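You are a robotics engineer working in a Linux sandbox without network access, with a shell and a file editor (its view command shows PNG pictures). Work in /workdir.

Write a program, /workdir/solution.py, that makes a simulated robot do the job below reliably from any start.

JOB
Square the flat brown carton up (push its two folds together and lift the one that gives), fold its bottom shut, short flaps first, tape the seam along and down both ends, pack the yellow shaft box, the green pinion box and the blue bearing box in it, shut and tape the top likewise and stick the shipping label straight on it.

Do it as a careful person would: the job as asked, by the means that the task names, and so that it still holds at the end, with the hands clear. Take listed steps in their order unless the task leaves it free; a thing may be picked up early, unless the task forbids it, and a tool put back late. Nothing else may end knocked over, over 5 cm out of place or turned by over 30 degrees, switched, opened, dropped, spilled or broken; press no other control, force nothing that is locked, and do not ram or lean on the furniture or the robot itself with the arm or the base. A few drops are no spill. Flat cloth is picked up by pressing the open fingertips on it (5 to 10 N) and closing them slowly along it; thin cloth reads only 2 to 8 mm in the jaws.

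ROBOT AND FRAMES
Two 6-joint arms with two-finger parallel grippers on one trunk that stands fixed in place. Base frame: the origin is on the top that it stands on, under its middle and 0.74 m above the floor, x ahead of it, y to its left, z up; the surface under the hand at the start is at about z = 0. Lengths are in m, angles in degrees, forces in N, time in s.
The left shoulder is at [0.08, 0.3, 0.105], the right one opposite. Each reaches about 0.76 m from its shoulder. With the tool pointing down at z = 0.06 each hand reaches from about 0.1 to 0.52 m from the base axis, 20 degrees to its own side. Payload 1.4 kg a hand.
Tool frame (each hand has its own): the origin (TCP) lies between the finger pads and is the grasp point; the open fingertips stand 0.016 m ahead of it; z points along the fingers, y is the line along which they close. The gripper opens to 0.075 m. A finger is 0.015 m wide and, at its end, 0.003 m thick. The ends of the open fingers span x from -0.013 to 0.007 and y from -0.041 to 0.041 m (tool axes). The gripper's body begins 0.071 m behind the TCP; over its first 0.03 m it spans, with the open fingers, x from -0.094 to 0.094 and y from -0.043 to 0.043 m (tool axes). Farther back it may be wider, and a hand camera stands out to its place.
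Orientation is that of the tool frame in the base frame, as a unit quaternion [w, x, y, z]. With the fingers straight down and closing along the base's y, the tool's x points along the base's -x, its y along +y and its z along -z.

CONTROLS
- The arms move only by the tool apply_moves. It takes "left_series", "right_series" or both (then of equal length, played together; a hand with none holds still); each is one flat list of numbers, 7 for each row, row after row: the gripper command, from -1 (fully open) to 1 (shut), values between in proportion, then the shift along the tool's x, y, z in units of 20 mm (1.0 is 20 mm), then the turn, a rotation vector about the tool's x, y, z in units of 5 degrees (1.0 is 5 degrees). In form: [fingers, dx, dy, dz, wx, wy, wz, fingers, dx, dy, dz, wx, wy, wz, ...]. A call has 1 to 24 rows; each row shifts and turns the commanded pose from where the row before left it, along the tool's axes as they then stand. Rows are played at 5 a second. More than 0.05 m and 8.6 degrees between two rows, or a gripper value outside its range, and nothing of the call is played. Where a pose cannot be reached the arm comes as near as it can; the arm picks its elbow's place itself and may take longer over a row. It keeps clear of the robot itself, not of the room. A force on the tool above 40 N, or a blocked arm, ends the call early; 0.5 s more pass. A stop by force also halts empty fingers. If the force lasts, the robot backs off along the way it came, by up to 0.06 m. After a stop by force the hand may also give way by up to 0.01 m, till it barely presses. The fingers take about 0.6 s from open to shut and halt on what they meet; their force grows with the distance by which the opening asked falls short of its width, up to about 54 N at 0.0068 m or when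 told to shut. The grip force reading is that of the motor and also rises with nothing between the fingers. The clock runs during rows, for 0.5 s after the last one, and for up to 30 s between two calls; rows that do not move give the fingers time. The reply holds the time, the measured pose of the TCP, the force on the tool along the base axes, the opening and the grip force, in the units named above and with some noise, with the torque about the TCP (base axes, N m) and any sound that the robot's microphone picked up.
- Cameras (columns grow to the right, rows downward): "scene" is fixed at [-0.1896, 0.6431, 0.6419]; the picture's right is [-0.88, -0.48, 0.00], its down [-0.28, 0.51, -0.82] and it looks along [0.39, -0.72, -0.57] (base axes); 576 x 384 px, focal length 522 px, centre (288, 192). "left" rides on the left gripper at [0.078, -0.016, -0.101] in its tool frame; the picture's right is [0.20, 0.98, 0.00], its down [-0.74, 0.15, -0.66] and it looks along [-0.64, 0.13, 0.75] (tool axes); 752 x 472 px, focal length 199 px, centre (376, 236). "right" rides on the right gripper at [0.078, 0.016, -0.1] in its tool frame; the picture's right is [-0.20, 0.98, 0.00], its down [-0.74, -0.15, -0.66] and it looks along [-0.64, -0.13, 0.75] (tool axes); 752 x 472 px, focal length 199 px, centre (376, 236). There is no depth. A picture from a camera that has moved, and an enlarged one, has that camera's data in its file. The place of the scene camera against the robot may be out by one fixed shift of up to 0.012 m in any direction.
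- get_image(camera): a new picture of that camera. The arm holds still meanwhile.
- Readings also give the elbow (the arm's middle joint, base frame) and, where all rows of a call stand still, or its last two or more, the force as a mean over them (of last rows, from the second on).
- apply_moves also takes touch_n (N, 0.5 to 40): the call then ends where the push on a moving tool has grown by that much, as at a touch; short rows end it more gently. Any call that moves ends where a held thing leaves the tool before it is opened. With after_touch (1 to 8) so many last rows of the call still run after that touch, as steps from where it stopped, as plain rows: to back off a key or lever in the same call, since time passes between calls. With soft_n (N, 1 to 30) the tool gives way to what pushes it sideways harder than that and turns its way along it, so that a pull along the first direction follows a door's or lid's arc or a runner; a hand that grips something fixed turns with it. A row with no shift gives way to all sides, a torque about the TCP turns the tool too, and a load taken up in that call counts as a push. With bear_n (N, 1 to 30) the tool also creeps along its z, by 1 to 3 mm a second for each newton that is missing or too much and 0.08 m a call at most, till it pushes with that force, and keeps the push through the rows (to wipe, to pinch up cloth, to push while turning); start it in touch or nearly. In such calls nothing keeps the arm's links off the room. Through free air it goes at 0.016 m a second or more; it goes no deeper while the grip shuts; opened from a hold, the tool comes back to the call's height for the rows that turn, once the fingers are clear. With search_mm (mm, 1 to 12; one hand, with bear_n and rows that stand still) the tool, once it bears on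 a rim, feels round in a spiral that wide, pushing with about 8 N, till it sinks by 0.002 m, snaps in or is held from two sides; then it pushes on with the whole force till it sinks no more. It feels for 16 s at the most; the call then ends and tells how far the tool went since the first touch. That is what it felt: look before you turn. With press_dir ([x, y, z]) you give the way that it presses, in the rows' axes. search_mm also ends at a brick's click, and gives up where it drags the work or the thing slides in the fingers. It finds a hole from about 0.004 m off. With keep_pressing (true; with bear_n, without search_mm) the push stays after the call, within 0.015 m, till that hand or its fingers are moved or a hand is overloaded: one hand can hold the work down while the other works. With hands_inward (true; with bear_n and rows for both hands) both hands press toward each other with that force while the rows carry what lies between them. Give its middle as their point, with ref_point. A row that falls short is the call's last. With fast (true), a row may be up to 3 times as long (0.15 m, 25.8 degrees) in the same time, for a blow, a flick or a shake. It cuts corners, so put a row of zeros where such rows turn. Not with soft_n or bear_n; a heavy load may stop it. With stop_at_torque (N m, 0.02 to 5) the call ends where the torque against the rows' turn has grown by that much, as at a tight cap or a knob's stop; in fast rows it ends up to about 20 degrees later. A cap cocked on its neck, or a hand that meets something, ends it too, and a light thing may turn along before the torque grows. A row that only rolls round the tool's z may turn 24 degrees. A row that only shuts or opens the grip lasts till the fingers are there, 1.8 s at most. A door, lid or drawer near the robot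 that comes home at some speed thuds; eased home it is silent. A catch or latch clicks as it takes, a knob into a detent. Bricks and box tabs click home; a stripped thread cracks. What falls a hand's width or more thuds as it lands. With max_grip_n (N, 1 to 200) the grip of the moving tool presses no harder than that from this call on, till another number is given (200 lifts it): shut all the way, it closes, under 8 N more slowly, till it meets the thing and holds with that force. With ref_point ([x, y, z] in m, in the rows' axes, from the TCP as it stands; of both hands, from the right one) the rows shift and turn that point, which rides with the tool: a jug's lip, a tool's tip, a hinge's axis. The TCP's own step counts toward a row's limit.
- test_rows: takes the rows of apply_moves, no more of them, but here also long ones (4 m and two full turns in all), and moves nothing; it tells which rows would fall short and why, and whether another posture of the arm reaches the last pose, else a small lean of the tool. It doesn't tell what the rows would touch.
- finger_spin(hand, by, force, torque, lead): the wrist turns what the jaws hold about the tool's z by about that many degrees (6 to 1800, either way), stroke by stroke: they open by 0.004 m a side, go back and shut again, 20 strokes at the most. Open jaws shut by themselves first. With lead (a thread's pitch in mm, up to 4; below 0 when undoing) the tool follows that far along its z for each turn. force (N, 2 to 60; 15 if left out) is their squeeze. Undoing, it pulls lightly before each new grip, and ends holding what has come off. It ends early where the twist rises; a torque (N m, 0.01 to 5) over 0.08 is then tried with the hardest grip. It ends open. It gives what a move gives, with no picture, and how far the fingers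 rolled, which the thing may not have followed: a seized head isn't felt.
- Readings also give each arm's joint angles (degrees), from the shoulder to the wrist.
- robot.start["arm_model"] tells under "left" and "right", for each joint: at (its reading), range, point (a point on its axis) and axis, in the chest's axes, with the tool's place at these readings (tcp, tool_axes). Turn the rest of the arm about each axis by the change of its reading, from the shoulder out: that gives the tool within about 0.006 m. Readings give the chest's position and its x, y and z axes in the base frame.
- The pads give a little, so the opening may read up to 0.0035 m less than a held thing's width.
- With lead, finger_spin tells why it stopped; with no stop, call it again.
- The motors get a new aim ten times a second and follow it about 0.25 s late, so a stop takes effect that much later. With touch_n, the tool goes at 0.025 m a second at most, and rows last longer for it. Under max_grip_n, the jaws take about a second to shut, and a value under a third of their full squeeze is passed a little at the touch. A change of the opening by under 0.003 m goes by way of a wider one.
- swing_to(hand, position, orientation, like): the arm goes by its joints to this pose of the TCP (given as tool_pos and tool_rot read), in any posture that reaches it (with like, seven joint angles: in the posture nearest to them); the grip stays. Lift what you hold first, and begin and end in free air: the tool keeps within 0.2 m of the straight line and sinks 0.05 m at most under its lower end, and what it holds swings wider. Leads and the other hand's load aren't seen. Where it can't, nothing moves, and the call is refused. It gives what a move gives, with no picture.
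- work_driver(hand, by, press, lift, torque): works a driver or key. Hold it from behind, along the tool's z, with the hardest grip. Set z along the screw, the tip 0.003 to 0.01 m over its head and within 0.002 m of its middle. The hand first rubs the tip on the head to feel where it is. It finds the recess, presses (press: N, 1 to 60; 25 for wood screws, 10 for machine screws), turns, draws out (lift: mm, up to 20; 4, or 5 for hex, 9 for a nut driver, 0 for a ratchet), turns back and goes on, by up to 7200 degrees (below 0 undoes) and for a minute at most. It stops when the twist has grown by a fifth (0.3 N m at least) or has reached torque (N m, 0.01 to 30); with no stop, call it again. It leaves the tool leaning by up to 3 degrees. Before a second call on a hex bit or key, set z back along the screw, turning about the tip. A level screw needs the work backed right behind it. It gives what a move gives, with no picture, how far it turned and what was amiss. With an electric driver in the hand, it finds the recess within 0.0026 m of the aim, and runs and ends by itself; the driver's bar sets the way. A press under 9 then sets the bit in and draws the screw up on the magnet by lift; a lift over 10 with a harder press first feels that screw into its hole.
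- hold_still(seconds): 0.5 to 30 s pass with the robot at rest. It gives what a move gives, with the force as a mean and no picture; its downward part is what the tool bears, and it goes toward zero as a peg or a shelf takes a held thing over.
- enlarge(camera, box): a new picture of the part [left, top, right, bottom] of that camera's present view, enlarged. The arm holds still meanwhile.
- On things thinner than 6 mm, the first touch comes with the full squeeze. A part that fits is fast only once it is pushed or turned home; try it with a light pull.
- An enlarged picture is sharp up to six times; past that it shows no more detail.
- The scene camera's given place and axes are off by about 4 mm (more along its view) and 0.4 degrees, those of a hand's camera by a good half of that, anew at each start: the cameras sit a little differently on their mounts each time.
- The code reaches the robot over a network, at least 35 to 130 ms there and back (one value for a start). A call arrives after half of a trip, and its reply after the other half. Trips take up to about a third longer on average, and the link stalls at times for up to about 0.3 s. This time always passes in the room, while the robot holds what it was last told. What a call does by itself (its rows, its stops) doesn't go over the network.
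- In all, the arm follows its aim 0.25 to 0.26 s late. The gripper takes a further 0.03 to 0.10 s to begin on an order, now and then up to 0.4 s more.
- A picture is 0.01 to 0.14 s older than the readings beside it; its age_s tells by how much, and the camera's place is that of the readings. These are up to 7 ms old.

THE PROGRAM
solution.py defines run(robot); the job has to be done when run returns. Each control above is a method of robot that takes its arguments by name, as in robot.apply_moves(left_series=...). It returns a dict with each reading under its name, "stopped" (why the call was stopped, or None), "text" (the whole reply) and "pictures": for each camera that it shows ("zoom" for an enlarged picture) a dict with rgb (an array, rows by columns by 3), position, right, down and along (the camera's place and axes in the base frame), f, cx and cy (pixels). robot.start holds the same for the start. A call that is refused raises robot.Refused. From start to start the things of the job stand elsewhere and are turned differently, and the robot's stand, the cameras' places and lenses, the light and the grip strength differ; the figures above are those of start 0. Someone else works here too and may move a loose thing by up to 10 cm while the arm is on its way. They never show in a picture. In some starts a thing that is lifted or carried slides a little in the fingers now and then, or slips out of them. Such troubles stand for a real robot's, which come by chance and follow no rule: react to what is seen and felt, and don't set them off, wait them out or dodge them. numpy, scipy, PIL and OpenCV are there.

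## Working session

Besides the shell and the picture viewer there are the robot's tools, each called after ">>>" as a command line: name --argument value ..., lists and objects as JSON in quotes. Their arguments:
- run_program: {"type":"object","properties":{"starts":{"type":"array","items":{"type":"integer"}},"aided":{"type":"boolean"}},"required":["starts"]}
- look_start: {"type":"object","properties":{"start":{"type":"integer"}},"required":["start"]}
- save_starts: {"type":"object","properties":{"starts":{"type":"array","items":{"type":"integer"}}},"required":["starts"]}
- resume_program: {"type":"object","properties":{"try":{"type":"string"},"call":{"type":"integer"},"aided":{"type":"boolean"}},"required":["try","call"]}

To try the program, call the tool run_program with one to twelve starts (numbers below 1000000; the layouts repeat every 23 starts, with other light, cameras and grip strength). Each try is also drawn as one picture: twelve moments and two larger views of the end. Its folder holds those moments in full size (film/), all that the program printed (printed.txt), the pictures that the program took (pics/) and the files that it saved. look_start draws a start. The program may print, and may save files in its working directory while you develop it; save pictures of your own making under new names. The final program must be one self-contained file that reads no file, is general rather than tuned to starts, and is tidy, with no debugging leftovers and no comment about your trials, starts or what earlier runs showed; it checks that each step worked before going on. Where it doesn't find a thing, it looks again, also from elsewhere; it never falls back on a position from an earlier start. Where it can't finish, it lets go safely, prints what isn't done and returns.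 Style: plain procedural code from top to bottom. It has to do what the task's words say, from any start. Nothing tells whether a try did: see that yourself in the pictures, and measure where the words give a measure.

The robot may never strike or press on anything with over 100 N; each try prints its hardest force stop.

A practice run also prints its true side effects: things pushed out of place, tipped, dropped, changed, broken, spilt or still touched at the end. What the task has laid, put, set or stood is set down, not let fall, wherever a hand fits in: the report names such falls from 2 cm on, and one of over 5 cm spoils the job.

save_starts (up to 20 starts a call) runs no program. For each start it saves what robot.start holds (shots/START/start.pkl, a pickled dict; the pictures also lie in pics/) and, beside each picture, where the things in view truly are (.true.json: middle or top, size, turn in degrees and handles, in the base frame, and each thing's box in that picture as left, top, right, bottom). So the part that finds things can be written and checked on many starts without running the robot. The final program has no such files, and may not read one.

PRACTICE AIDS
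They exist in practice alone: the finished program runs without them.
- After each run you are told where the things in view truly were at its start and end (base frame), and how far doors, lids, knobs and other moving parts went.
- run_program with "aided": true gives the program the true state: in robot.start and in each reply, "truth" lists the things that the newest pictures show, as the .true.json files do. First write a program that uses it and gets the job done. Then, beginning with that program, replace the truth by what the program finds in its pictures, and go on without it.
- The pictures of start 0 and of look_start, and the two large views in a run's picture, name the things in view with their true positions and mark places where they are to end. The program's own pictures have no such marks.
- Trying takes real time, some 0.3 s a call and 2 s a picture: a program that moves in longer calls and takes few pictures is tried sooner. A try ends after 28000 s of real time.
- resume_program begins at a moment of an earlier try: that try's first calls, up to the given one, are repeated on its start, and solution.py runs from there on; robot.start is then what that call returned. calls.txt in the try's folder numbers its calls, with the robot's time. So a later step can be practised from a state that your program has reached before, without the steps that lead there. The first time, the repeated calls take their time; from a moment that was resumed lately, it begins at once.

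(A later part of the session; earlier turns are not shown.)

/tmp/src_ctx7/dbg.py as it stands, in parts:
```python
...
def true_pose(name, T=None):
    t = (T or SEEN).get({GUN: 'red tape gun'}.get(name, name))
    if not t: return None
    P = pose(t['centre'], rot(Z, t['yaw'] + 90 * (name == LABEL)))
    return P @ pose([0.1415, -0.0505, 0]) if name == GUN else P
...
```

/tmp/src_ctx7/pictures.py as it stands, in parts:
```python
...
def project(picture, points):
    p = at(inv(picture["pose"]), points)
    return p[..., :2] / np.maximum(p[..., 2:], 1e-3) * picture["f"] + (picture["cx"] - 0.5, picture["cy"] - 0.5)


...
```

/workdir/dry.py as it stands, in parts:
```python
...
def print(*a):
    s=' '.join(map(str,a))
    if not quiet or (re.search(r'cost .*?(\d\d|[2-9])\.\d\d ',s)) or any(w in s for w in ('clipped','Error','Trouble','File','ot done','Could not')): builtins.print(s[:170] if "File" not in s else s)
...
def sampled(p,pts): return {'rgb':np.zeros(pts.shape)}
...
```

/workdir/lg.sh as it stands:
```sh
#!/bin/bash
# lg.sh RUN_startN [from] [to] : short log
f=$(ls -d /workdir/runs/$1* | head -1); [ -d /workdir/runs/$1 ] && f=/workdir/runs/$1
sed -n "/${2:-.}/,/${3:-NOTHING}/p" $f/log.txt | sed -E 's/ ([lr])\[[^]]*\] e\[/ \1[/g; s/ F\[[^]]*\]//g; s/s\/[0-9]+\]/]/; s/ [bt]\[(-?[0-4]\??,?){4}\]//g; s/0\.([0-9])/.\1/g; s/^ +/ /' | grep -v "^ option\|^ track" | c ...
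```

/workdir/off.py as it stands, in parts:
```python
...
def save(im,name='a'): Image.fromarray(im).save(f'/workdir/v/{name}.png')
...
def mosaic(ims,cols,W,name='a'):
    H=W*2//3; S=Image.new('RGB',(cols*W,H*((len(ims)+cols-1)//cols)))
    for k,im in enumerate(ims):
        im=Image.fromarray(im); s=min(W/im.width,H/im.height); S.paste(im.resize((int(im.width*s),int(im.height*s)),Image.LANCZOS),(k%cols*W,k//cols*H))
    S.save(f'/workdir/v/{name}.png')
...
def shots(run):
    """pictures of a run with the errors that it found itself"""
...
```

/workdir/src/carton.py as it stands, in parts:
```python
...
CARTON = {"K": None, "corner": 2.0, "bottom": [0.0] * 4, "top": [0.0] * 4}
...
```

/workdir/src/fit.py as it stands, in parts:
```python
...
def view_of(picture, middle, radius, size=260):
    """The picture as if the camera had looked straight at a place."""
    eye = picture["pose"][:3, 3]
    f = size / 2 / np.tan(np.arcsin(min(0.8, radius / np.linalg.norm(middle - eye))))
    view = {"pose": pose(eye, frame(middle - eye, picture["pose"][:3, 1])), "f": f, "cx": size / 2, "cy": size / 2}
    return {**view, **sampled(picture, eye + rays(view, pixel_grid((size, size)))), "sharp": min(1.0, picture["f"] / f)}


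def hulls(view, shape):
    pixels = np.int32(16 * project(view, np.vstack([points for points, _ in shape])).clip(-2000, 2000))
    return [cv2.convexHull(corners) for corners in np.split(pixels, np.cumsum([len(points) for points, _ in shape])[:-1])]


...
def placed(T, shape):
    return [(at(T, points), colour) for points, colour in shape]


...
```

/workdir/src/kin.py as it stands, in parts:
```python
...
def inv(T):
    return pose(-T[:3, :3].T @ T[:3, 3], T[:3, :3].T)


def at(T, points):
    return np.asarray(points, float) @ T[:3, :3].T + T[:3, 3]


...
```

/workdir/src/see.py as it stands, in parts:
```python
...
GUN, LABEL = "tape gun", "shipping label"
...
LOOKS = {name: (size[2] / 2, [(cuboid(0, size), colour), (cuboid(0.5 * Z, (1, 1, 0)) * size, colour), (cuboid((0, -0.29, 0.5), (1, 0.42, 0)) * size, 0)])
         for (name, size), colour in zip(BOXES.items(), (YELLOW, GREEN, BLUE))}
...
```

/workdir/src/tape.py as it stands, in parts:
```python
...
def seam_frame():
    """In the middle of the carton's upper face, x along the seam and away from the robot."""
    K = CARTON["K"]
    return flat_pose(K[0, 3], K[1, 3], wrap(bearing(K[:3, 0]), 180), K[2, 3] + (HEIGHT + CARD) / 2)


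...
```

```bash
cd /workdir && cat src/dbg.py src/dbgtail.py; W=170 ./lg.sh 062_start8 "fold the bottom" | head -90
```

```text
import time, pickle, json
np.set_printoptions(precision=4, suppress=True, linewidth=200)
T0 = time.time()
import builtins
def print(*a):
    with open('log.txt', 'a') as f: builtins.print(*a, file=f)
SEEN = {}
def truth():
    t = {t['name'].replace('flat brown carton','c'): t for t in STATE.get('truth') or []}
    return t
_note = note
def note(reply):
    if 'truth' in reply:
        STATE['truth'] = reply['truth']; SEEN.update(truth())
    odd = [l for l in reply['text'].splitlines() if not re.match(r'(heard: (rip|snap|, )*$|clock|left_|right_|chest|stopped|stops so far|(left|right) joints allow)', l)]
    if odd: print('   TEXT', f"{reply['clock']:.0f}", ' / '.join(odd)[:300])
    return _note(reply)
REC = []
_play = play
def play(tracks, **o):
    snap(STATE['robot'].n)
    why = _play(tracks, **o)
    r = STATE['reply']
    for h in tracks: REC.append((h, r['clock'], AIM[h], tool(h), r[h+'_ft_force'], r[h+'_ft_torque'], why))
    return why
WN = ('right','front','left','back')
CT = dict(corner=2.0, bottom=[0.]*4, top=[0.]*4)
def true_carton():
    """K, corner, bottom, top from the truth"""
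    t = truth()
    for n in ('left','right','back'):
        if f'c {n} wall' in t: CT['corner'] = 180 - t[f'c {n} wall']['now'] if n == 'back' else t[f'c {n} wall']['now']
    for e in ('bottom','top'):
        for k, n in enumerate(WN):
            if f'c {n} {e} flap' in t: CT[e][k] = t[f'c {n} {e} flap']['now']
    B = carton_blocks(pose(), CT['corner'], CT['bottom'], CT['top']); a, b = [], []
    for k, n in enumerate(WN):
        w = t.get('c' if n == 'front' else f'c {n} wall')
        if w: a.append(B[k][0][:3,3]); b.append(w['centre'])
        for j, e, s in ((4,'bottom',-1),(8,'top',1)):
            w = t.get(f'c {n} {e} flap')
            if w:
                a += [B[j+k][0][:3,3], at(B[j+k][0], -s*FLAP/2*Z)]; b += [w['centre'], w['pivot']]
    if len(a) >= 4:
        a, b = np.array(a), np.array(b)
        if np.linalg.svd(a - a.mean(0))[1][1] > 0.03:
            R, rs = Rotation.align_vectors(b - b.mean(0), a - a.mean(0)); R = R.as_matrix()
            CT['K'] = pose(b.mean(0) - R @ a.mean(0), R); CT['res'] = rs; CT['fresh'] = True
            return CT
    CT['fresh'] = False
    return CT
def cs():
    c = true_carton(); t = truth()
    if not c['fresh']: return '(no carton)'
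    K = c['K']; f = lambda e: ','.join(f"{c[e][k]:.0f}" + ('' if f'c {n} {e} flap' in t else '?') for k, n in enumerate(WN))
    up = K[2,:3]; k = np.argmax(np.abs(up))
    return f"K{K[:3,3].round(3)} yaw{bearing(K[:3,0] if k else K[:3,1]):.0f} up{'+' if up[k]>0 else '-'}{'xyz'[k]}~{np.degrees(np.arccos(min(1,abs(up[k])))):.0f} c{c['corner']:.0f} b[{f('bottom')}] t[{f('top')}]" + (f" RES{c['res']:.3f}" if c['res'] > 0.008 else '')
def sh(tag, hands=('left','right'), things=True):
    r = STATE['reply']
    s = f"[{r['clock']:.0f}s/{time.time()-T0:.0f}] {tag}:"
    for h in hands:
        s += f" {h[0]}{np.round(at(tool(h),TIP),3)} e{np.round(lag(h)*1000).astype(int)} {gap(tool(h),AIM[h])[1]:.0f}d F{np.round(force(h)).astype(int)}" + (f" w{opening(h):.4f}" if abs(opening(h)-GRIP[h])>0.001 else '')
    print(re.sub(r' +', ' ', s + (' | ' + cs() if things and truth() else '')).replace('[ ','['))
def zoom(p, size=0.5):
    sc = STATE.get('scene0')
    if sc is None:
        sc = STATE['robot'].start['pictures'].get('scene')
        sc = dict(sc, pose=camera_pose(dict(sc,camera='scene'))) if sc else take('scene')
        STATE['scene0'] = sc
    u, v = project(sc, p); w = size / 2 * sc['f'] / np.linalg.norm(sc['pose'][:3,3] - p); w = min(w, 288); h = w * 2 / 3
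    u = np.clip(u, w, 576 - w); v = np.clip(v, h, 384 - h)
    return take('scene', [u - w, v - h, u + w, v + h])
def tp(p, head=0, tilt=0, roll=0):
    return pose(p, pointing(head, tilt, roll))
def chk(hand, Ts):
    for T in np.reshape(Ts, (-1,4,4)):
        q, m = inverse(hand, T)
        if m < 1: print('UNREACHABLE', hand, T[:3,3], q.round(0), round(m,1))
    return Ts
KNOWN=('yellow shaft box','green pinion box','blue bearing box','label feeder','leaflet','shipping label')
def others():
    for n,t in truth().items():
        if n not in KNOWN and n != 'red tape gun' and not n.startswith('c ') and n!='c': print('      ',{k:v for k,v in t.items() if k not in ('size','foot_top_z') or 'gun' not in n})
    r=STATE['reply']; e={k: v for k, v in r.items() if k not in ('truth','text','pictures','clock','stopped') and not k.startswith(('left','right','chest','stop'))}
    if e: print('      ',e)
def true_world():
    for n, t in SEEN.items():
        if n != 'c' and not n.startswith('c ') and 'size' in t and 'centre' in t: WORLD[n] = [block(pose(t['centre'], rot(Z, t['yaw'])), t['size'])]
    c = true_carton()
    if 'K' in c: WORLD['carton'] = carton_blocks(c['K'], c['corner'], c['bottom'], c['top'])
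    return c
L, R = ['left'], ['right']
def sync():
    c = true_world()
    if not c['fresh']: take('scene'); c = true_world()
    set_carton(K=c['K'], corner=c['corner'], bottom=list(c['bottom']), top=list(c['top'])); return c['K']
def pic(size=0.7): zoom(CARTON['K'][:3,3]+0.05*Z,size)
def wait(t): note(STATE['robot'].hold_still(seconds=t))
def gunlog(step):
    h=STATE['taper']; S=seam_frame(); G=inv(S)@tool(h)@inv(STATE['gun hold']); t=truth().get('red tape gun'); c=true_carton()
    print(re.sub(r' +',' ',f"#{STATE['robot'].n} d{((G[:3,3]-(step[0],0,step[1]))*1000).round()} a{np.degrees(np.arctan2(-G[2,0],-G[0,0])):.0f} err{t and (1000*(at(inv(S),t['centre'])-at(G,(-.1415,.0505,0)))).round()} K{(at(inv(S),c['K'][:3,3])[:2]*1000).round()} {wrap(bearing(c['K'][:3,0])-bearing(S[:3,0]),180):.0f} {STATE['reply'].get('heard','')}".replace('. ',' ').replace('.]',']').replace('[ ','[')))
PICS = []
_take = take
def take(camera, box=None):
    p = _take(camera, box); r = STATE['reply']
    c = true_carton() if STATE.get('truth') else {}
    PICS.append(dict({k: v for k, v in p.items() if np.size(v) < 50}, n=getattr(STATE['robot'], 'n', 0), tag=STATE.get('tag'), box=box, truth=truth(), carton=pickle.loads(pickle.dumps(c)),
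                     reply={k: v for k, v in r.items() if k not in ('pictures', 'truth', 'text')}))
    return p
def true_pose(name, T=None):
    t = (T or SEEN).get({GUN: 'red tape gun'}.get(name, name))
    if not t: return None
    P = pose(t['centre'], rot(Z, t['yaw'] + 90 * (name == LABEL)))
    return P @ pose([0.1415, -0.0505, 0]) if name == GUN else P
def dbg_thing(name, T, alike, pictures):
    U = true_pose(name); c = (-0.18, 0.03, 0) if name == GUN else (0, 0, 0)
    print('   saw', name, pictures[0]['camera'] if len(pictures) == 1 else len(pictures), T[:2, 3].round(3), f'{alike:.2f}', *(() if U is None else ('err', ((at(T, c) - at(U, c))[:2] * 1000).round().astype(int), round(wrap(bearing(T[:3, 0]) - bearing(U[:3, 0])), 1))))
def lab(tag):
    t=truth().get('shipping label'); S=seam_frame()
    print('   label',tag,t and ((1000*at(inv(S),t['centre'])).round(), round(wrap(t['yaw']-bearing(S[:3,0]),90)), t['tilt'], t['foot_top_z']),STATE['reply'].get('heard',''), round(opening(STATE['taper']),4))
def dbg_carton(alike, found):
    c = STATE.get('true carton') or (true_carton() if STATE.get('truth') else {}); s = f"   carton {alike:.2f} c{found['corner']:.0f}"
    if c.get('fresh'): s += f" err {((found['K'][:3,3]-c['K'][:3,3])*1000).round().astype(int)} {np.degrees(rotvec(found['K'][:3,:3]@c['K'][:3,:3].T)).round().astype(int)} c{found['corner']-c['corner']:.1f}"
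    else: s += f" {found['K'][:3,3].round(3)} {bearing(found['K'][:3,0]):.0f}"
    print(s)

_run = run
SNAPS = {}
def snap(n):
    keep = {k: v for k, v in STATE.items() if k not in ('robot', 'reply', 'why', 'scene0', 'truth')}
    if 'scene' in keep: keep['scene'] = {k: v for k, v in keep['scene'].items() if np.size(v) < 50}
    SNAPS[n] = pickle.dumps({'n': n, 'STATE': keep, **{k: globals()[k] for k in ('AIM', 'TOLD', 'WEIGHT', 'GRIP', 'LOAD', 'WORLD', 'CARTON', 'PLACE', 'SEEN', 'CT', 'HOME', 'EYE', 'JOINT_ERROR', 'BASE_ERROR', 'CAMERA_ERROR', 'TINT') if k in globals()}})
class Counting:
    def __init__(s, robot, n): s.__dict__.update(robot=robot, n=n, start=robot.start, Refused=robot.Refused)
    def __getattr__(s, name):
        def call(**k):
            s.n in SNAPS or snap(s.n); reply = getattr(s.robot, name)(**k); s.n += 1
            return reply
        return call
def mark(tag): STATE['tag'] = tag; print(f"== call {STATE['robot'].n}: {tag}")
def run(robot):
    import traceback, base64, zlib
    saved = pickle.loads(zlib.decompress(base64.b64decode(SAVED))) if 'SAVED' in globals() else None
    robot = Counting(robot, saved['n'] if saved else 0)
    if saved:
        connect(robot)
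        for k, v in saved.items():
            if k != 'n': globals()[k].update(v)
        if 'TOLD' not in saved: TOLD.update({h: as_read(h, AIM[h]) for h in SIDE})
    try: _run(robot)
    except Exception: print(''.join([l for l in traceback.format_exc().splitlines(True) if '^^' not in l and '~~' not in l][-9:])[-1200:])
    snap(robot.n); mark('end')
    pickle.dump(REC, open('rec.pkl', 'wb')); pickle.dump(SNAPS, open('snaps.pkl', 'wb')); pickle.dump(PICS, open('pics.pkl', 'wb'))
== call 205: fold the bottom shut
 saw tape gun left [.251 .496] .92 err [1 7] .2
[335] hold: r[40 47 75] 20d | K[.255 -.009 .136] yaw24 up-z~0 c88 b[91,90,90,90]
#218 d[-0 4 -0] a77 err[-13 -4 -22] K[-1 -3] 2 
#219 d[5 -0 0] a77 err[-12 -5 -20] K[-1 -3] 2 
#220 d[9 1 -1] a78 err[-14 -4 -19] K[-1 -3] 2 
#221 d[10 1 -0] a78 err[-16 -5 -19] K[-1 -4] 2 rip
#222 d[9 -1 1] a78 err[-15 -5 -19] K[-1 -4] 2 
#223 d[12 -2 4] a78 err[-15 -5 -19] K[-1 -4] 2 
#224 d[-13 -5 10] a75 err[-15 -5 -19] K[-1 -4] 2 
#225 d[-20 40 -47] a75 err[-13 -3 -19] K[-1 -4] 2 
#226 d[-42 37 -54] a72 err[-14 -1 -18] K[1 -5] 2 
 settle right .013 2.9
[354] hold: r[12 27 55] 15d | K[.306 -.056 .136] yaw15 up-z~0 c88 b[90,90,90,53]
#231 d[-29 35 -56] a74 err[-13 -1 -18] K[29 -65] -7 
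#232 d[-83 48 -34] a57 err[-17 0 -14] K[34 -69] -9 
#233 d[-51 21 -2] a44 err[-14 6 -6] K[36 -78] -10 
#234 d[-14 -1 -5] a39 err[-13 7 -4] K[36 -79] -10 
#235 d[-8 -3 -4] a34 err[-13 8 -5] K[36 -78] -10 
#236 d[-9 -6 4] a32 err[-13 7 -5] K[36 -78] -10 
#237 d[-7 -7 19] a28 err[-12 8 -4] K[36 -78] -10 
#238 d[-43 16 19] a18 err[-9 9 -4] K[36 -76] -10 
#239 d[-48 13 21] a19 err[-9 10 -3] K[36 -76] -10 
#240 d[-39 5 7] a38 err[-8 10 -7] K[36 -78] -10 
#241 d[-41 4 7] a46 err[-8 10 -8] K[36 -79] -10 
#242 d[-43 4 6] a53 err[-6 9 -8] K[36 -80] -10 
#243 d[-45 2 3] a59 err[-6 9 -10] K[35 -82] -11 
#244 d[-8 -10 3] a66 err[-7 9 -9] K[35 -82] -11 
#245 d[-0 -8 5] a59 err[-10 8 -9] K[35 -82] -11 
 TEXT 393 left hand out of reach, approached as far as the arm can: row 1 (row 1: the arm can't take that pose from this posture; short by .0 m and 3.0 degrees)
 stop: out of reach
== call 252: tape laid
 settle left .012 .3
 settle right .008 3.3
 carton .89 c87 err [ 1 -3  0] [0 0 3] c-.7
 flap 1 90 [ 0.  -2.  -1.   3.6  0. ]
 settle left .011 .6
 tape ####.####......................................###.....
 pair 19 1761 cost .39 .28 room .171
[424] squeeze: l[-6 22 -23] 6d r[11 -13 -2] 3d | K[.323 -.081 .137] yaw13 up-z~0 c88 b[91,53,89,53]
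[426] half: l[-12 27 -29] 9d r[13 -11 -2] 4d | K[.287 -.04 .137] yaw19 up-z~0 c88 b[91,53,89,53]
[428] carried: l[-15 30 -24] 9d r[19 -13 -2] 5d | K[.254 -.003 .14 ] yaw26 up-z~2 c88 b[91,53,89,53]
 carton .92 c87 err [-1 -1  0] [ 0  0 -3] c-.8
[436] brought: | K[.251 -.003 .137] yaw26 up-z~0 c88 b[90,53,89,53]
 saw tape gun left [.245 .501] .90 err [0 7] .3
[466] hold: r[35 50 75] 20d | K[.253 -.007 .136] yaw26 up-z~0 c88 b[90,90,90,90]
#296 d[6 -2 -9] a77 err[-11 -2 -16] K[1 -5] 3 
#297 d[8 -3 -6] a77 err[-12 -2 -15] K[1 -5] 3 
#298 d[11 -0 -8] a78 err[-14 -2 -14] K[1 -5] 3 
#299 d[12 0 -9] a78 err[-15 -2 -13] K[1 -5] 3 rip
#300 d[11 -0 -4] a77 err[-14 -2 -14] K[1 -5] 3 
#301 d[12 -0 -6] a77 err[-15 -3 -14] K[1 -5] 3 
#302 d[-16 -1 -2] a74 err[-15 -3 -14] K[1 -5] 3 
#303 d[-17 34 -53] a75 err[-12 -1 -13] K[2 -5] 2 
 TEXT 478 left hand out of reach, approached as far as the arm can: row 3 (row 3: the arm would meet the other arm; short by .004 m and .0 degrees) / the right forearm le
 stop: out of reach
#304 d[-40 47 -72] a73 err[-13 0 -13] K[5 -5] 2 snap
 TEXT 478 left hand out of reach, approached as far as the arm can: row 2 (row 2: the arm would meet the other arm; short by .004 m and 1.0 degrees) / the right forearm l
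 stop: out of reach
#305 d[-39 49 -74] a73 err[-13 -0 -13] K[5 -5] 2 
 settle right .030 5.7
 settle right .031 13.7
[485] hold: r[-3 25 52] 14d | K[.303 -.037 .136] yaw6 up-z~0 c88 b[90,90,90,53]
#310 d[21 37 -61] a79 err[-12 -1 -12] K[73 -65] -24 
#311 d[ 9 35 -35] a67 err[-12 -2 -10] K[109 -85] -36 
#312 d[27 16 4] a57 err[-11 -2 -6] K[132 -99] -46 
#313 d[62 14 12] a50 err[-9 -2 -5] K[177 -77] -44 
#314 d[53 13 27] a43 err[-11 -2 -4] K[357 -117] -25 
 TEXT 496 heard: thud, thud
#315 d[50 14 34] a40 err[-9 -2 -4] K[357 -117] -25 thud, thud
#316 d[50 12 40] a36 err[-10 -2 -3] K[357 -117] -25 
#317 d[5 27 52] a24 err[-9 0 -3] K[357 -117] -25 
#318 d[4 29 52] a25 err[-9 -0 -3] K[357 -117] -25 
#319 d[13 19 41] a44 err[-8 0 -5] K[357 -117] -25 
#320 d[11 18 38] a52 err[-7 -0 -6] K[357 -117] -25 
#321 d[8 17 35] a58 err[-7 -1 -7] K[357 -117] -25 
#322 d[7 16 32] a65 err[-6 -2 -7] K[357 -117] -25 
#323 d[53 19 44] a73 err[-6 -2 -7] K[357 -117] -25 
#324 d[44 21 46] a66 err[-7 -1 -6] K[357 -117] -25 
 settle left .077 11.2
== call 331: tape laid
 settle right .026 6.0
 carton .00 c87 [-.443 -.077  .137] -155
 carton .06 c87 [-.456  .35   .137] -40
Could not tape the bottom: the carton can't be made out.
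 at tape_seam:1899 see_carton:1225
== call 341: trouble
 carton .00 c87 [-.443 -.077  .137] -155
 carton .05 c87 [-.455  .354  .137] -42
Could not tape the bottom: the carton can't be made out.
```

```bash
cd /workdir && W=150 ./lg.sh 062_start17 "fold the bottom" | head -48; echo; W=150 ./lg.sh 062_start4 "fold the bottom" "tape the bottom"
```

```text
== call 230: fold the bottom shut
 saw tape gun left [.2   .496] .91 err [-1  7] .3
[365] hold: r[37 39 81] 20d | K[.255 -.006 .136] yaw27 up-z~0 c88 b[91,90,90,90]
#243 d[-0 2 -2] a78 err[-6 -8 -12] K[1 -0] -1 
#244 d[3 -2 -1] a78 err[-7 -8 -11] K[1 -0] -1 
#245 d[10 -0 -0] a79 err[-9 -7 -9] K[3 -1] -1 
#246 d[13 3 -3] a79 err[-9 -7 -9] K[5 -2] 0 
#247 d[11 -0 -3] a79 err[-8 -7 -10] K[4 -2] 0 
#248 d[18 -2 2] a79 err[-8 -7 -10] K[2 -1] -0 
#249 d[-9 -3 7] a76 err[-8 -8 -9] K[2 -1] -0 
#250 d[-16 37 -47] a77 err[-8 -6 -11] K[3 -2] 0 rip
 TEXT 377 left hand out of reach, approached as far as the arm can: row 2 (row 2: the arm would meet the other arm; short by .005 m and .0 degrees)
 stop: out of reach
#251 d[-41 36 -50] a76 err[-9 -6 -11] K[3 -2] 0 
 TEXT 377 left hand out of reach, approached as far as the arm can: row 1 (row 1: the arm would meet the other arm; short by .004 m and 1.0 degrees)
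 stop: out of reach
#252 d[-41 35 -51] a75 err[-9 -6 -10] K[4 -2] 0 
 TEXT 378 right hand out of reach, approached as far as the arm can: row 1 (row 1: the arm would meet the other arm; short by .009 m and 2.0 degrees)
 stop: out of reach
 settle right .029 9.2
[384] hold: r[-6 21 50] 13d | K[.28 -.004 .136] yaw14 up-z~0 c88 b[90,90,90,53]
#257 d[-17 38 -54] a76 err[-10 -6 -10] K[52 -18] -17 snap
#258 d[-2 59 -52] a66 err[-9 -4 -8] K[119 -66] -51 
#259 d[46 26 -31] a59 err[-5 -6 -6] K[119 -66] -51 
 TEXT 393 heard: thud, thud
#260 d[56 20 -17] a49 err[-7 -7 -5] K[119 -66] -51 thud, thud
#261 d[45 14 3] a42 err[-6 -7 -4] K[119 -66] -51 
#262 d[44 14 12] a39 err[-7 -8 -3] K[119 -66] -51 
#263 d[44 14 17] a35 err[-7 -7 -2] K[119 -66] -51 
#264 d[0 32 28] a23 err[-8 -7 -1] K[119 -66] -51 
#265 d[-1 33 28] a24 err[-6 -5 -3] K[119 -66] -51 
#266 d[7 25 19] a43 err[-5 -6 -4] K[119 -66] -51 
#267 d[4 25 17] a51 err[-5 -6 -6] K[119 -66] -51 
#268 d[1 25 13] a58 err[-5 -6 -6] K[119 -66] -51 
#269 d[1 25 11] a64 err[-4 -5 -5] K[119 -66] -51 
#270 d[44 22 22] a72 err[-5 -7 -5] K[119 -66] -51 
#271 d[37 17 22] a64 err[-6 -7 -5] K[119 -66] -51 
 settle left .045 8.4
== call 278: tape laid
 settle right .048 14.0
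 carton .00 c87 [-.795 -.43   .137] -93
 carton .00 c87 [-.806  .221  .137] -140
Could not tape the bottom: the carton can't be made out.
 at tape_seam:1899 see_carton:1225
== call 288: trouble
 carton .00 c87 [-.919 -.479  .137] 137
 carton .00 c87 [-.72   .209  .137] -114
Could not tape the bottom: the carton can't be made out.

== call 203: fold the bottom shut
 saw tape gun left [.104 .585] .93 err [6 6] .0
[341] hold: r[29 50 71] 19d | K[.253 -.009 .136] yaw25 up-z~0 c89 b[90,90,90,90]
#216 d[-2 4 -2] a77 err[-2 -4 -7] K[-3 -8] 1 
#217 d[1 0 -3] a78 err[-5 -3 -6] K[-3 -8] 1 
#218 d[5 1 -3] a78 err[-7 -3 -6] K[-3 -9] 1 rip
#219 d[5 2 -5] a78 err[-7 -3 -6] K[-3 -9] 1 
#220 d[4 -0 -3] a78 err[-6 -3 -6] K[-3 -9] 1 
#221 d[14 -1 -0] a79 err[-6 -3 -6] K[-3 -9] 1 
#222 d[-3 -3 5] a77 err[-5 -3 -6] K[-3 -9] 1 
#223 d[-3 -1 2] a77 err[-4 -2 -3] K[-3 -9] 1 snap, rip
#224 d[-5 -0 1] a77 err[-4 -3 -3] K[-3 -9] 1 rip
[359] hold: r[11 27 53] 14d | K[.253 -.01 .136] yaw25 up-z~0 c89 b[90,90,90,90]
#228 d[-3 -1 2] a78 err[-4 -2 -4] K[-3 -8] 1 rip
#229 d[-4 1 1] a68 err[-5 -2 -2] K[-3 -8] 1 rip
#230 d[-6 0 0] a54 err[-6 -1 -2] K[-3 -8] 1 rip, rip
#231 d[-6 0 -1] a40 err[-6 -0 -1] K[-3 -8] 1 rip, rip
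#232 d[-7 1 0] a35 err[-6 -1 -1] K[-3 -8] 1 
#233 d[-1 -3 -4] a33 err[-5 0 -3] K[-3 -8] 1 
#234 d[-2 -1 -0] a29 err[-6 -1 -2] K[-3 -8] 1 
#235 d[-20 10 4] a23 err[-2 2 -2] K[-21 -5] 6 rip
#236 d[-21 4 8] a24 err[-1 2 -2] K[-21 -5] 6 rip
#237 d[-20 -1 1] a42 err[-1 1 -4] K[-21 -5] 6 
#238 d[-19 -3 1] a50 err[-1 1 -5] K[-21 -5] 6 snap
#239 d[-2 -6 3] a54 err[-4 0 -5] K[-21 -5] 6 
#240 d[-1 -1 -2] a58 err[-3 1 -4] K[-21 -5] 6 
== call 247: tape laid
 settle left .012 1.0
 carton .95 c87 err [1 5 1] [ 0  0 -2] c-1.7
 tape ###.###################################################
== call 264: tape the bottom
```

```bash
cd /workdir && W=150 ./lg.sh 062_start4 "stand it upright" | grep -v "squeeze\|half\|carried\|settle\|pair"; ls runs/062_start4 | head -20
```

```text
== call 303: stand it upright
 pick yellow shaft box 1 .77
 saw yellow shaft box right [ .262 -.37 ] .52 err [-1  3] -.1
[513] low: r[-3 -1 6] 1d w.0351 | K[.243 -.003 .053] yaw-156 up+z~0 c89 b[90,90,90,90]
 set yellow shaft box [.259 .055 .029] {'centre': [.249, .055, .024], 'yaw': -157.0, 'tilt': 0}
 pick green pinion box 0 1.36
 saw green pinion box right [ .187 -.328] .73 err [-2  4] 1.4
 pick green pinion box 14 .8
 saw green pinion box right [ .188 -.328] .88 err [-1  4] -.4
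[535] low: r[1 1 4] 1d w.0525 | K[.242 -.001 .053] yaw-156 up+z~0 c89 b[90,90?,90,90]
 set green pinion box [ .26  -.37   .015] {'centre': [.262, -.374, .015], 'yaw': 91.0, 'tilt': 0}
 pick green pinion box 2 .86
 saw green pinion box right [ .26  -.372] .81 err [-2  2] .0
 stayed .056 7327
Could not pack the boxes: the carton has been moved.
 at pack:1609 move_box:1535 set_box_down:1518 carton_stayed:1209
== call 341: trouble
[557] low: r[0 3 4] 1d w.0525 | K[.242 -.001 .052] yaw-156 up+z~0 c89 b[90,90?,90,90?]
 carton .95 c89 err [0 1 1] [ 0  0 -1] c.7
 pick green pinion box 2 .86
 saw green pinion box right [ .26  -.371] .80 err [-1  2] 1.1
[587] low: r[-2 2 4] 1d w.0525 | K[.242 -.001 .052] yaw-156 up+z~0 c89 b[90,90?,90,90?]
 set green pinion box [.332 .005 .027] {'centre': [.329, .004, .022], 'yaw': -158.0, 'tilt': 0}
 pick blue bearing box 3 .54
 saw blue bearing box right [ .255 -.219] .62 err [-2  2] -.1
[608] low: r[-2 2 4] 1d w.0516 | K[.242 -.001 .052] yaw-156 up+z~0 c89 b[90,90?,90,90?]
 set blue bearing box [ .27  -.02   .022] {'centre': [.268, -.021, .016], 'yaw': 113.0, 'tilt': 4}
 inside yellow shaft box .56
 inside green pinion box .03
 saw green pinion box right [.331 .007] .53 err [2 3] -.0
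 inside blue bearing box .37
== call 387: pack the boxes
[634] bent: l[-14 -7 24] 3d r[16 20 19] 6d | K[.242 -.001 .052] yaw-156 up+z~0 c89 b[90,90,90,90] t[149,1?,121,2]
[636] held: l[8 -13 35] 6d r[0 2 1] 1d | K[.242 -.001 .052] yaw-156 up+z~0 c89 b[90?,90,90,90] t[88,1,124,1]
[644] bent: l[5 -8 33] 5d r[11 -3 20] 4d | K[.242 -.001 .052] yaw-156 up+z~0 c89 b[90?,90,90,90] t[88,40,124,-0]
[648] free: l[-1 3 2] 1d r[1 1 2] 1d | K[.242 -.001 .052] yaw-156 up+z~0 c89 b[90?,90,90,90] t[88,20,86,1]
 carton .95 c89 err [2 0 1] [ 0  0 -2] c.7
 flap 1 28 [ 0.  -4.2  .7 -6.8 -9.5]
== call 404: flaps
[667] bent: l[5 -7 19] 3d r[7 15 29] 6d | K[.241 .002 .052] yaw-156 up+z~0 c89 b[90,90,90,90?] t[90,84,90,90]
[669] free: l[1 1 0] 0d r[0 0 2] 1d | K[.241 .002 .052] yaw-156 up+z~0 c89 b[90,90,90,90?] t[88,48,88,51]
 carton .93 c90 err [0 1 1] [ 0  0 -1] c.7
== call 416: flaps
== call 416: fold the top shut
 saw tape gun left [.107 .584] .92 err [6 7] -.1
 stayed .012 5936
[706] hold: r[25 40 45] 13d | K[.241 .002 .052] yaw-156 up+z~0 c89 b[90,90,90,90?] t[90,90,90,90]
#429 d[6 4 0] a77 err[-4 -8 -13] K[-1 -1] 1 
#430 d[3 1 -2] a77 err[-5 -8 -13] K[-1 -1] 1 
#431 d[8 2 -3] a77 err[-8 -7 -12] K[-1 -1] 1 rip
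#432 d[8 2 -7] a78 err[-8 -7 -12] K[-1 -1] 1 snap, rip
#433 d[7 1 -4] a77 err[-6 -8 -13] K[-1 -1] 1 
#434 d[14 -4 0] a78 err[-6 -7 -12] K[-1 -1] 1 
#435 d[-7 -6 10] a75 err[-7 -8 -11] K[-1 -1] 1 
#436 d[-3 -2 7] a76 err[-5 -8 -9] K[-1 -1] 1 rip
#437 d[-2 -1 7] a77 err[-5 -8 -8] K[-1 -1] 1 rip
[724] hold: r[12 30 46] 12d | K[.241 .002 .052] yaw-156 up+z~0 c89 b[90,90,90,90?] t[90,90,90,90]
#441 d[1 1 7] a78 err[-5 -7 -8] K[-1 -1] 1 rip
#442 d[1 2 6] a69 err[-6 -7 -7] K[-1 -1] 1 rip, rip
#443 d[-3 2 5] a54 err[-8 -7 -6] K[-1 -1] 1 rip, rip
#444 d[-6 3 4] a39 err[-9 -6 -5] K[-1 -1] 1 rip, rip
#445 d[-3 1 4] a35 err[-9 -5 -5] K[-1 -1] 1 
#446 d[3 -1 -2] a33 err[-9 -5 -7] K[-1 -1] 1 
#447 d[3 -1 -1] a30 err[-10 -5 -6] K[-1 -1] 1 
#448 d[-10 6 2] a24 err[-7 -3 -6] K[-15 -1] 4 rip
#449 d[-10 4 5] a25 err[-6 -3 -6] K[-15 -1] 4 rip
#450 d[-11 0 0] a43 err[-5 -4 -9] K[-15 -1] 4 snap, rip
#451 d[1 -4 3] a46 err[-8 -4 -8] K[-15 -1] 4 
#452 d[3 -2 -1] a58 err[-5 -4 -10] K[-15 -1] 4 snap
== call 459: tape laid
 carton .95 c90 err [-1  1  1] [ 0  0 -1] c.9
 tape #######################################################
== call 476: tape the top
 saw shipping label left [.003 .662] .88 err [2 2] -.1
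 pinch -30 33 1 .78
 label lifted (array([121., 688.,  27.]), -10, 43, [.1, .167])  .0003
 label above (array([ -1., -44.,  56.]), 2, 35, [.133, .19])  .0003
 label pressed (array([ -8., -43.,   7.]), 2, 1, [.105, .121])  .0003
 label pressed (array([ -9., -43.,  -1.]), 2, 0, [.105, .105])  .0101
 label pressed (array([ -9., -43.,  -1.]), 2, 0, [.105, .105])  .0101
 carton .84 c91 err [-1  1  1] [0 0 0] c1.9
 carton .82 c91 err [0 1 1] [ 0  0 -1] c1.7
 label end (array([ -9., -42.,  -1.]), 1, 0, [.105, .105])  .0101
 label seen [104.  44.] [76. 99.] .0 7550
== call 525: stick the label on
Done.
== call 525: end
calls.txt
film
film.png
log.txt
pics
pics.pkl
printed.txt
rec.pkl
snaps.pkl
solution.py
```

```bash
cd /workdir && cat off.py | head -80; cat > /tmp/a.py <<'E'
exec(open('off.py').read())
P=shots('062_start4')
for i,p in enumerate(P):
    if p['tag'] in('tape laid','fold the bottom shut'): print(i,p['camera'],p['n'],p['tag'])
E
python3 /tmp/a.py
```

```text
# offline helpers
import json,glob,pickle,sys,os
from PIL import Image
for f in open('/workdir/parts.txt').read().split(): exec(open('/workdir/'+f).read())
np.set_printoptions(precision=4,suppress=True,linewidth=200)
def load(path):
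    path=sorted(glob.glob('/workdir/'+path))[0].rsplit('.',1)[0]
    d=json.load(open(path+'.json')); d['rgb']=np.array(Image.open(path+'.png').convert('RGB')); d['pose']=camera_pose(dict(d,camera='scene')); return d
def tp(p, head=0, tilt=0, roll=0):
    return pose(p, rot(Z, head) @ rot(Y, 180 - tilt) @ rot(Z, -roll))
def save(im,name='a'): Image.fromarray(im).save(f'/workdir/v/{name}.png')
def fake(ql=None,qr=None):
    """offline robot state"""
    r={'clock':0}
    for h,q in (('left',ql),('right',qr)):
        T=forward(h,rest_pose(h) if q is None else q)[0]; x,y,z,w=Rotation.from_matrix(T[:3,:3]).as_quat()
        r[h+'_tool_pos']=T[:3,3]; r[h+'_tool_rot']=[w,x,y,z]; r[h+'_width']=0.0; carrying(h); set_aim(h,T); GRIP[h]=0.075
    STATE['reply']=r
def cam(eye,look=(0.22,0,0.12),f=700,W=480,H=400):
    z=unit(np.subtract(look,eye)); R=frame(z,-Z if abs(z[2])<0.99 else -X); return dict(pose=pose(eye,R),f=f,cx=W/2,cy=H/2,W=W,H=H)
def render(c,balls,blocks):
    W,H=c['W'],c['H']; d=unit(rays(c,np.stack(np.meshgrid(np.arange(W),np.arange(H)),-1))); e=c['pose'][:3,3]
    t=np.where(d[...,2]<0,-e[2]/np.minimum(d[...,2],-1e-6),9); P=e+d*t[...,None]
    im=np.zeros((H,W,3))+(150+20*((np.floor(P[...,0]*10)+np.floor(P[...,1]*10))%2))[...,None]; dep=t.copy(); light=unit([0.3,-0.5,0.8])
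    for T,h in blocks:
        o=at(inv(T),e); dd=d@T[:3,:3]; dd=np.where(np.abs(dd)<1e-9,1e-9,dd); t1=(-h-o)/dd; t2=(h-o)/dd; lo=np.minimum(t1,t2); tn=lo.max(-1); ok=(tn<np.maximum(t1,t2).min(-1))&(tn<dep)&(tn>0)
        s=0.55+0.45*np.abs(T[:3,:3].T@light)[lo.argmax(-1)]; im[ok]=s[ok][:,None]*[220,160,90]; dep[ok]=tn[ok]
    for B,col in zip(balls,([90,120,255],[90,220,120],[255,80,80],[200,200,200])):
        for b in B:
            u,v=project(c,b[:3]); r=b[3]*c['f']/max(0.05,np.linalg.norm(b[:3]-e))*1.4+2; sl=np.s_[max(0,int(v-r)):max(0,int(v+r)),max(0,int(u-r)):max(0,int(u+r))]
            m=d[sl]@(b[:3]-e); disc=m**2-np.sum((b[:3]-e)**2)+b[3]**2; tn=m-np.sqrt(np.maximum(disc,0)); ok=(disc>0)&(tn<dep[sl])
            n=(e+d[sl]*tn[...,None]-b[:3])/b[3]; im[sl][ok]=(0.6+0.4*(n@light))[ok][:,None]*col; dep[sl][ok]=tn[ok]
    return im.clip(0,255).astype(np.uint8)
def body(hand,T,w=0.0,load=np.zeros((0,4))):
    return arm_balls(hand,inverse(hand,T)[0],np.vstack([finger_balls(w),palm_balls(hand),load]))
def tr(s):
    d={}
    for c in ('scene','left','right'):
        for t in json.load(open(f'/workdir/shots/{s}/pics/000_{c}.true.json'))['things']: d[t['name']]=t
    return d
def restore(run,n):
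    S=pickle.load(open(sorted(glob.glob(f'/workdir/runs/{run}*/snaps.pkl'))[-1],'rb')); v=pickle.loads(S[n]); fake()
    for k,x in v.items():
        if k!='n' and k in globals(): globals()[k].update(x)
    r=STATE['reply']
    for h in SIDE:
        T=as_read(h,AIM[h]); x,y,z,w=Rotation.from_matrix(T[:3,:3]).as_quat(); r[h+'_tool_pos']=T[:3,3]; r[h+'_tool_rot']=[w,x,y,z]; r[h+'_width']=GRIP[h]
def recs(run,t0,t1,hand=None):
    for h,c,A,T,F,M,why in pickle.load(open(sorted(glob.glob(f'/workdir/runs/{run}*/rec.pkl'))[-1],'rb')):
        if t0<=c<=t1 and hand in (None,h): print(h[0],round(c),A[:3,3].round(3),inverse(h,A)[0].round().astype(int),round(inverse(h,A)[1]),(inverse(h,T)[0]-inverse(h,A)[0]).round().astype(int),np.round(F).astype(int),(why or '')[:30])
def pics(run, rgb=True):
    d=sorted(glob.glob(f'/workdir/runs/{run}'))[-1]; P=pickle.load(open(d+'/pics.pkl','rb'))
    fs=sorted(glob.glob(d+'/pics/*.png'),key=lambda f:int(os.path.basename(f).split('_')[0]))[-len(P):]
    for p,f in zip(P,fs):
        j=json.load(open(f[:-3]+'json')); assert np.allclose(j['position'],p['position'],atol=1e-3) and abs(j['f']-p['f'])<1,(f,p['n'])
        p['file']=f
        if rgb: p['rgb']=np.array(Image.open(f).convert('RGB'))
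    return P
def mosaic(ims,cols,W,name='a'):
    H=W*2//3; S=Image.new('RGB',(cols*W,H*((len(ims)+cols-1)//cols)))
    for k,im in enumerate(ims):
        im=Image.fromarray(im); s=min(W/im.width,H/im.height); S.paste(im.resize((int(im.width*s),int(im.height*s)),Image.LANCZOS),(k%cols*W,k//cols*H))
    S.save(f'/workdir/v/{name}.png')
class Rb: pass
def session(run):
    """pictures of a run, prepared with no errors known"""
    s=int(run.split('start')[1]); fake(); r=Rb(); f=glob.glob(f'/workdir/runs/{run}/start.pkl'); r.start=pickle.load(open(f[0] if f else f'/workdir/shots/{s}/start.pkl','rb')); connect(r)
    for h in SIDE: JOINT_ERROR[h]=np.zeros(6); BASE_ERROR[h]=np.zeros(3)
    for c in CAMERA_ERROR: CAMERA_ERROR[c]=pose()
    P=pics(run); again(P); return P
def again(P):
    for p in P:
        STATE['reply']=p['reply']
        for h in SIDE: GRIP[h]=opening(h)
        prepared(p)
def ready(s):
    P=session(f'058_start{s}')
    for k,v in pickle.load(open('/workdir/cal058.pkl','rb'))[s].items(): globals()[k].update(v)
    again(P); T={}
    for p in P: T.update(p['truth'])
51 left 206 fold the bottom shut
52 scene 214 fold the bottom shut
53 left 251 tape laid
54 right 252 tape laid
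55 scene 253 tape laid
56 left 256 tape laid
57 right 259 tape laid
58 left 263 tape laid
59 right 264 tape laid
98 left 463 tape laid
99 right 464 tape laid
100 scene 465 tape laid
101 left 468 tape laid
102 right 471 tape laid
103 left 475 tape laid
104 right 476 tape laid
```

```bash
cd /workdir && sed -n 80,140p off.py; cat > /tmp/a.py <<'E'
exec(open('off.py').read())
ims=[]
for run in ('062_start4','062_start13'):
    P=shots(run)
    idx=[i for i,p in enumerate(P) if p['tag']=='tape laid']
    idx=[i for k,i in enumerate(idx) if k%7 in (3,4)]
    for i in idx:
        p=P[i]; K=p['carton']['K']; 
        u,v=project(p,K[:3,3]+0.05*Z).astype(int); u=np.clip(u,150,600); v=np.clip(v,100,372)
        ims.append(p['rgb'][v-100:v+100,u-150:u+150])
mosaic(ims,4,400)
E
python3 /tmp/a.py
```

```text
    for p in P: T.update(p['truth'])
    return P,T
SEEN={}
exec('def true_pose'+open('/workdir/src/dbg.py').read().split('def true_pose')[1])
def shots(run):
    """pictures of a run with the errors that it found itself"""
    fake(); S=pickle.load(open(f'/workdir/runs/{run}/snaps.pkl','rb')); v=pickle.loads(S[max(S)])
    for k in ('HOME','EYE','JOINT_ERROR','BASE_ERROR','CAMERA_ERROR','TINT','STATE'): globals()[k].update(v[k])
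    P=pics(run)
    for p in P:
        p['snap']=pickle.loads(S[max(k for k in S if k<=p['n'])]); STATE['reply']=p['reply']
        for k in ('GRIP','LOAD'): globals()[k].update(p['snap'][k])
        prepared(p)
    return P
def recal(P):
    solve_errors(P[:22])
    for p in P: p['pose']=camera_pose(p)
def masked(p):
    im=p['rgb'].copy(); e=p['robot']^(cv2.erode(np.uint8(p['robot']),np.ones((3,3)))>0); im[e]=(255,0,255); return im
```

View /workdir/v/a.png

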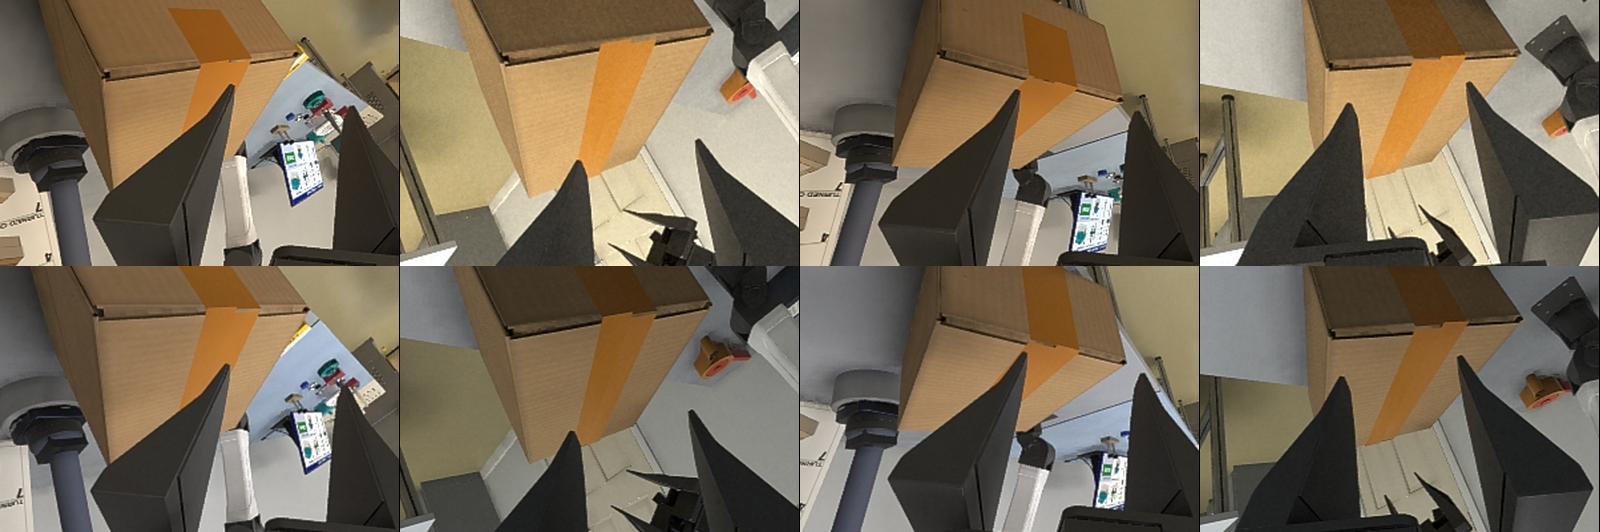

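```bash
cd /workdir && cat > /tmp/a.py <<'E'
exec(open('off.py').read())
ims=[]
P=shots('062_start4')
for i in (57,102,56,101):
    p=P[i]; CARTON.update(p['snap']['CARTON']); S=seam_frame(); end=0.124
    along, across = np.arange(-end - 0.11, end + 0.11, 0.001), np.linspace(-0.09, 0.09, 181)
    below = np.maximum(np.abs(along) - end, 0)
    track = np.stack(np.broadcast_arrays(np.clip(along, -end, end)[:, None], across, -below[:, None]), -1)
    s=sampled(p,at(S,track)); im=np.uint8(np.clip(s['rgb']*1.3,0,255)); im[s['seen']==0]//=2; im[[110,358],:15]=255;ims.append(im)
for i in (58,59,103,104):
    p=P[i]; CARTON.update(p['snap']['CARTON']); S=seam_frame()
    s=sampled(p,at(S,track)); im=np.uint8(np.clip(s['rgb']*1.3,0,255)); im[s['seen']==0]//=2; im[[110,358],:15]=255;ims.append(im); print(at(inv(S),p['pose'][:3,3]))
save(np.hstack(ims))
E
python3 /tmp/a.py
```

```text
[0.2222 0.3549 0.228 ]
[-0.1455 -0.3645  0.2254]
[0.2105 0.3579 0.3107]
[-0.1237 -0.3799  0.3136]
```

View /workdir/v/a.png

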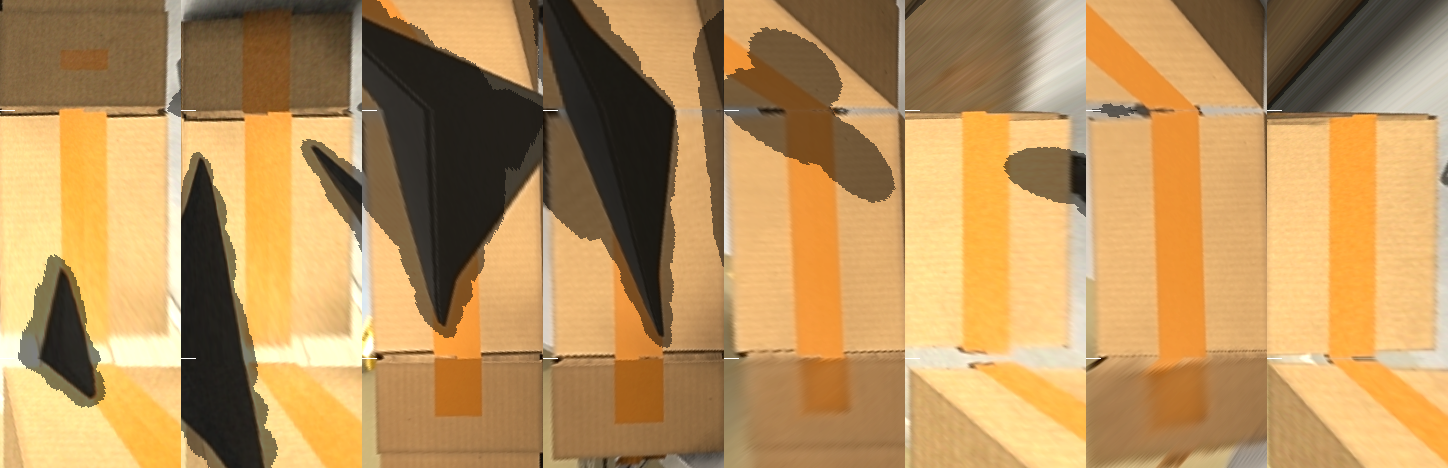

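```bash
cd /workdir && cat > /tmp/a.py <<'E'
exec(open('off.py').read())
ims=[]
for run,i in (('062_start4',51),('062_start8',None)):
    P=shots(run)
    p=[p for p in P if p['tag']=='fold the bottom shut' and p['camera']=='left'][0]
    U=true_pose(GUN,p['truth']); print(p['truth']['red tape gun'], p['pose'][:3,3])
    v=view_of(p,at(U,(-0.13,0.04,0)),0.17,700); im=v['rgb'].copy()
    for h in hulls(v,placed(U,LOOKS[GUN][1])): cv2.polylines(im,[h],True,(0,255,0),1,shift=4)
    ims.append(im[100:600])
save(np.hstack(ims))
E
python3 /tmp/a.py
```

```text
{'name': 'red tape gun', 'centre': [0.168, 0.712, 0.029], 'size': [0.307, 0.125, 0.058], 'yaw': -98.0, 'tilt': 0, 'foot_top_z': [0.0, 0.058], 'handles': [[0.164, 0.807, 0.029]]} [0.1657 0.6564 0.1736]
{'name': 'red tape gun', 'centre': [0.28, 0.636, 0.029], 'size': [0.307, 0.125, 0.058], 'yaw': -82.0, 'tilt': 0, 'foot_top_z': [0.0, 0.058], 'handles': [[0.25, 0.726, 0.029]]} [0.2808 0.5893 0.1914]
```

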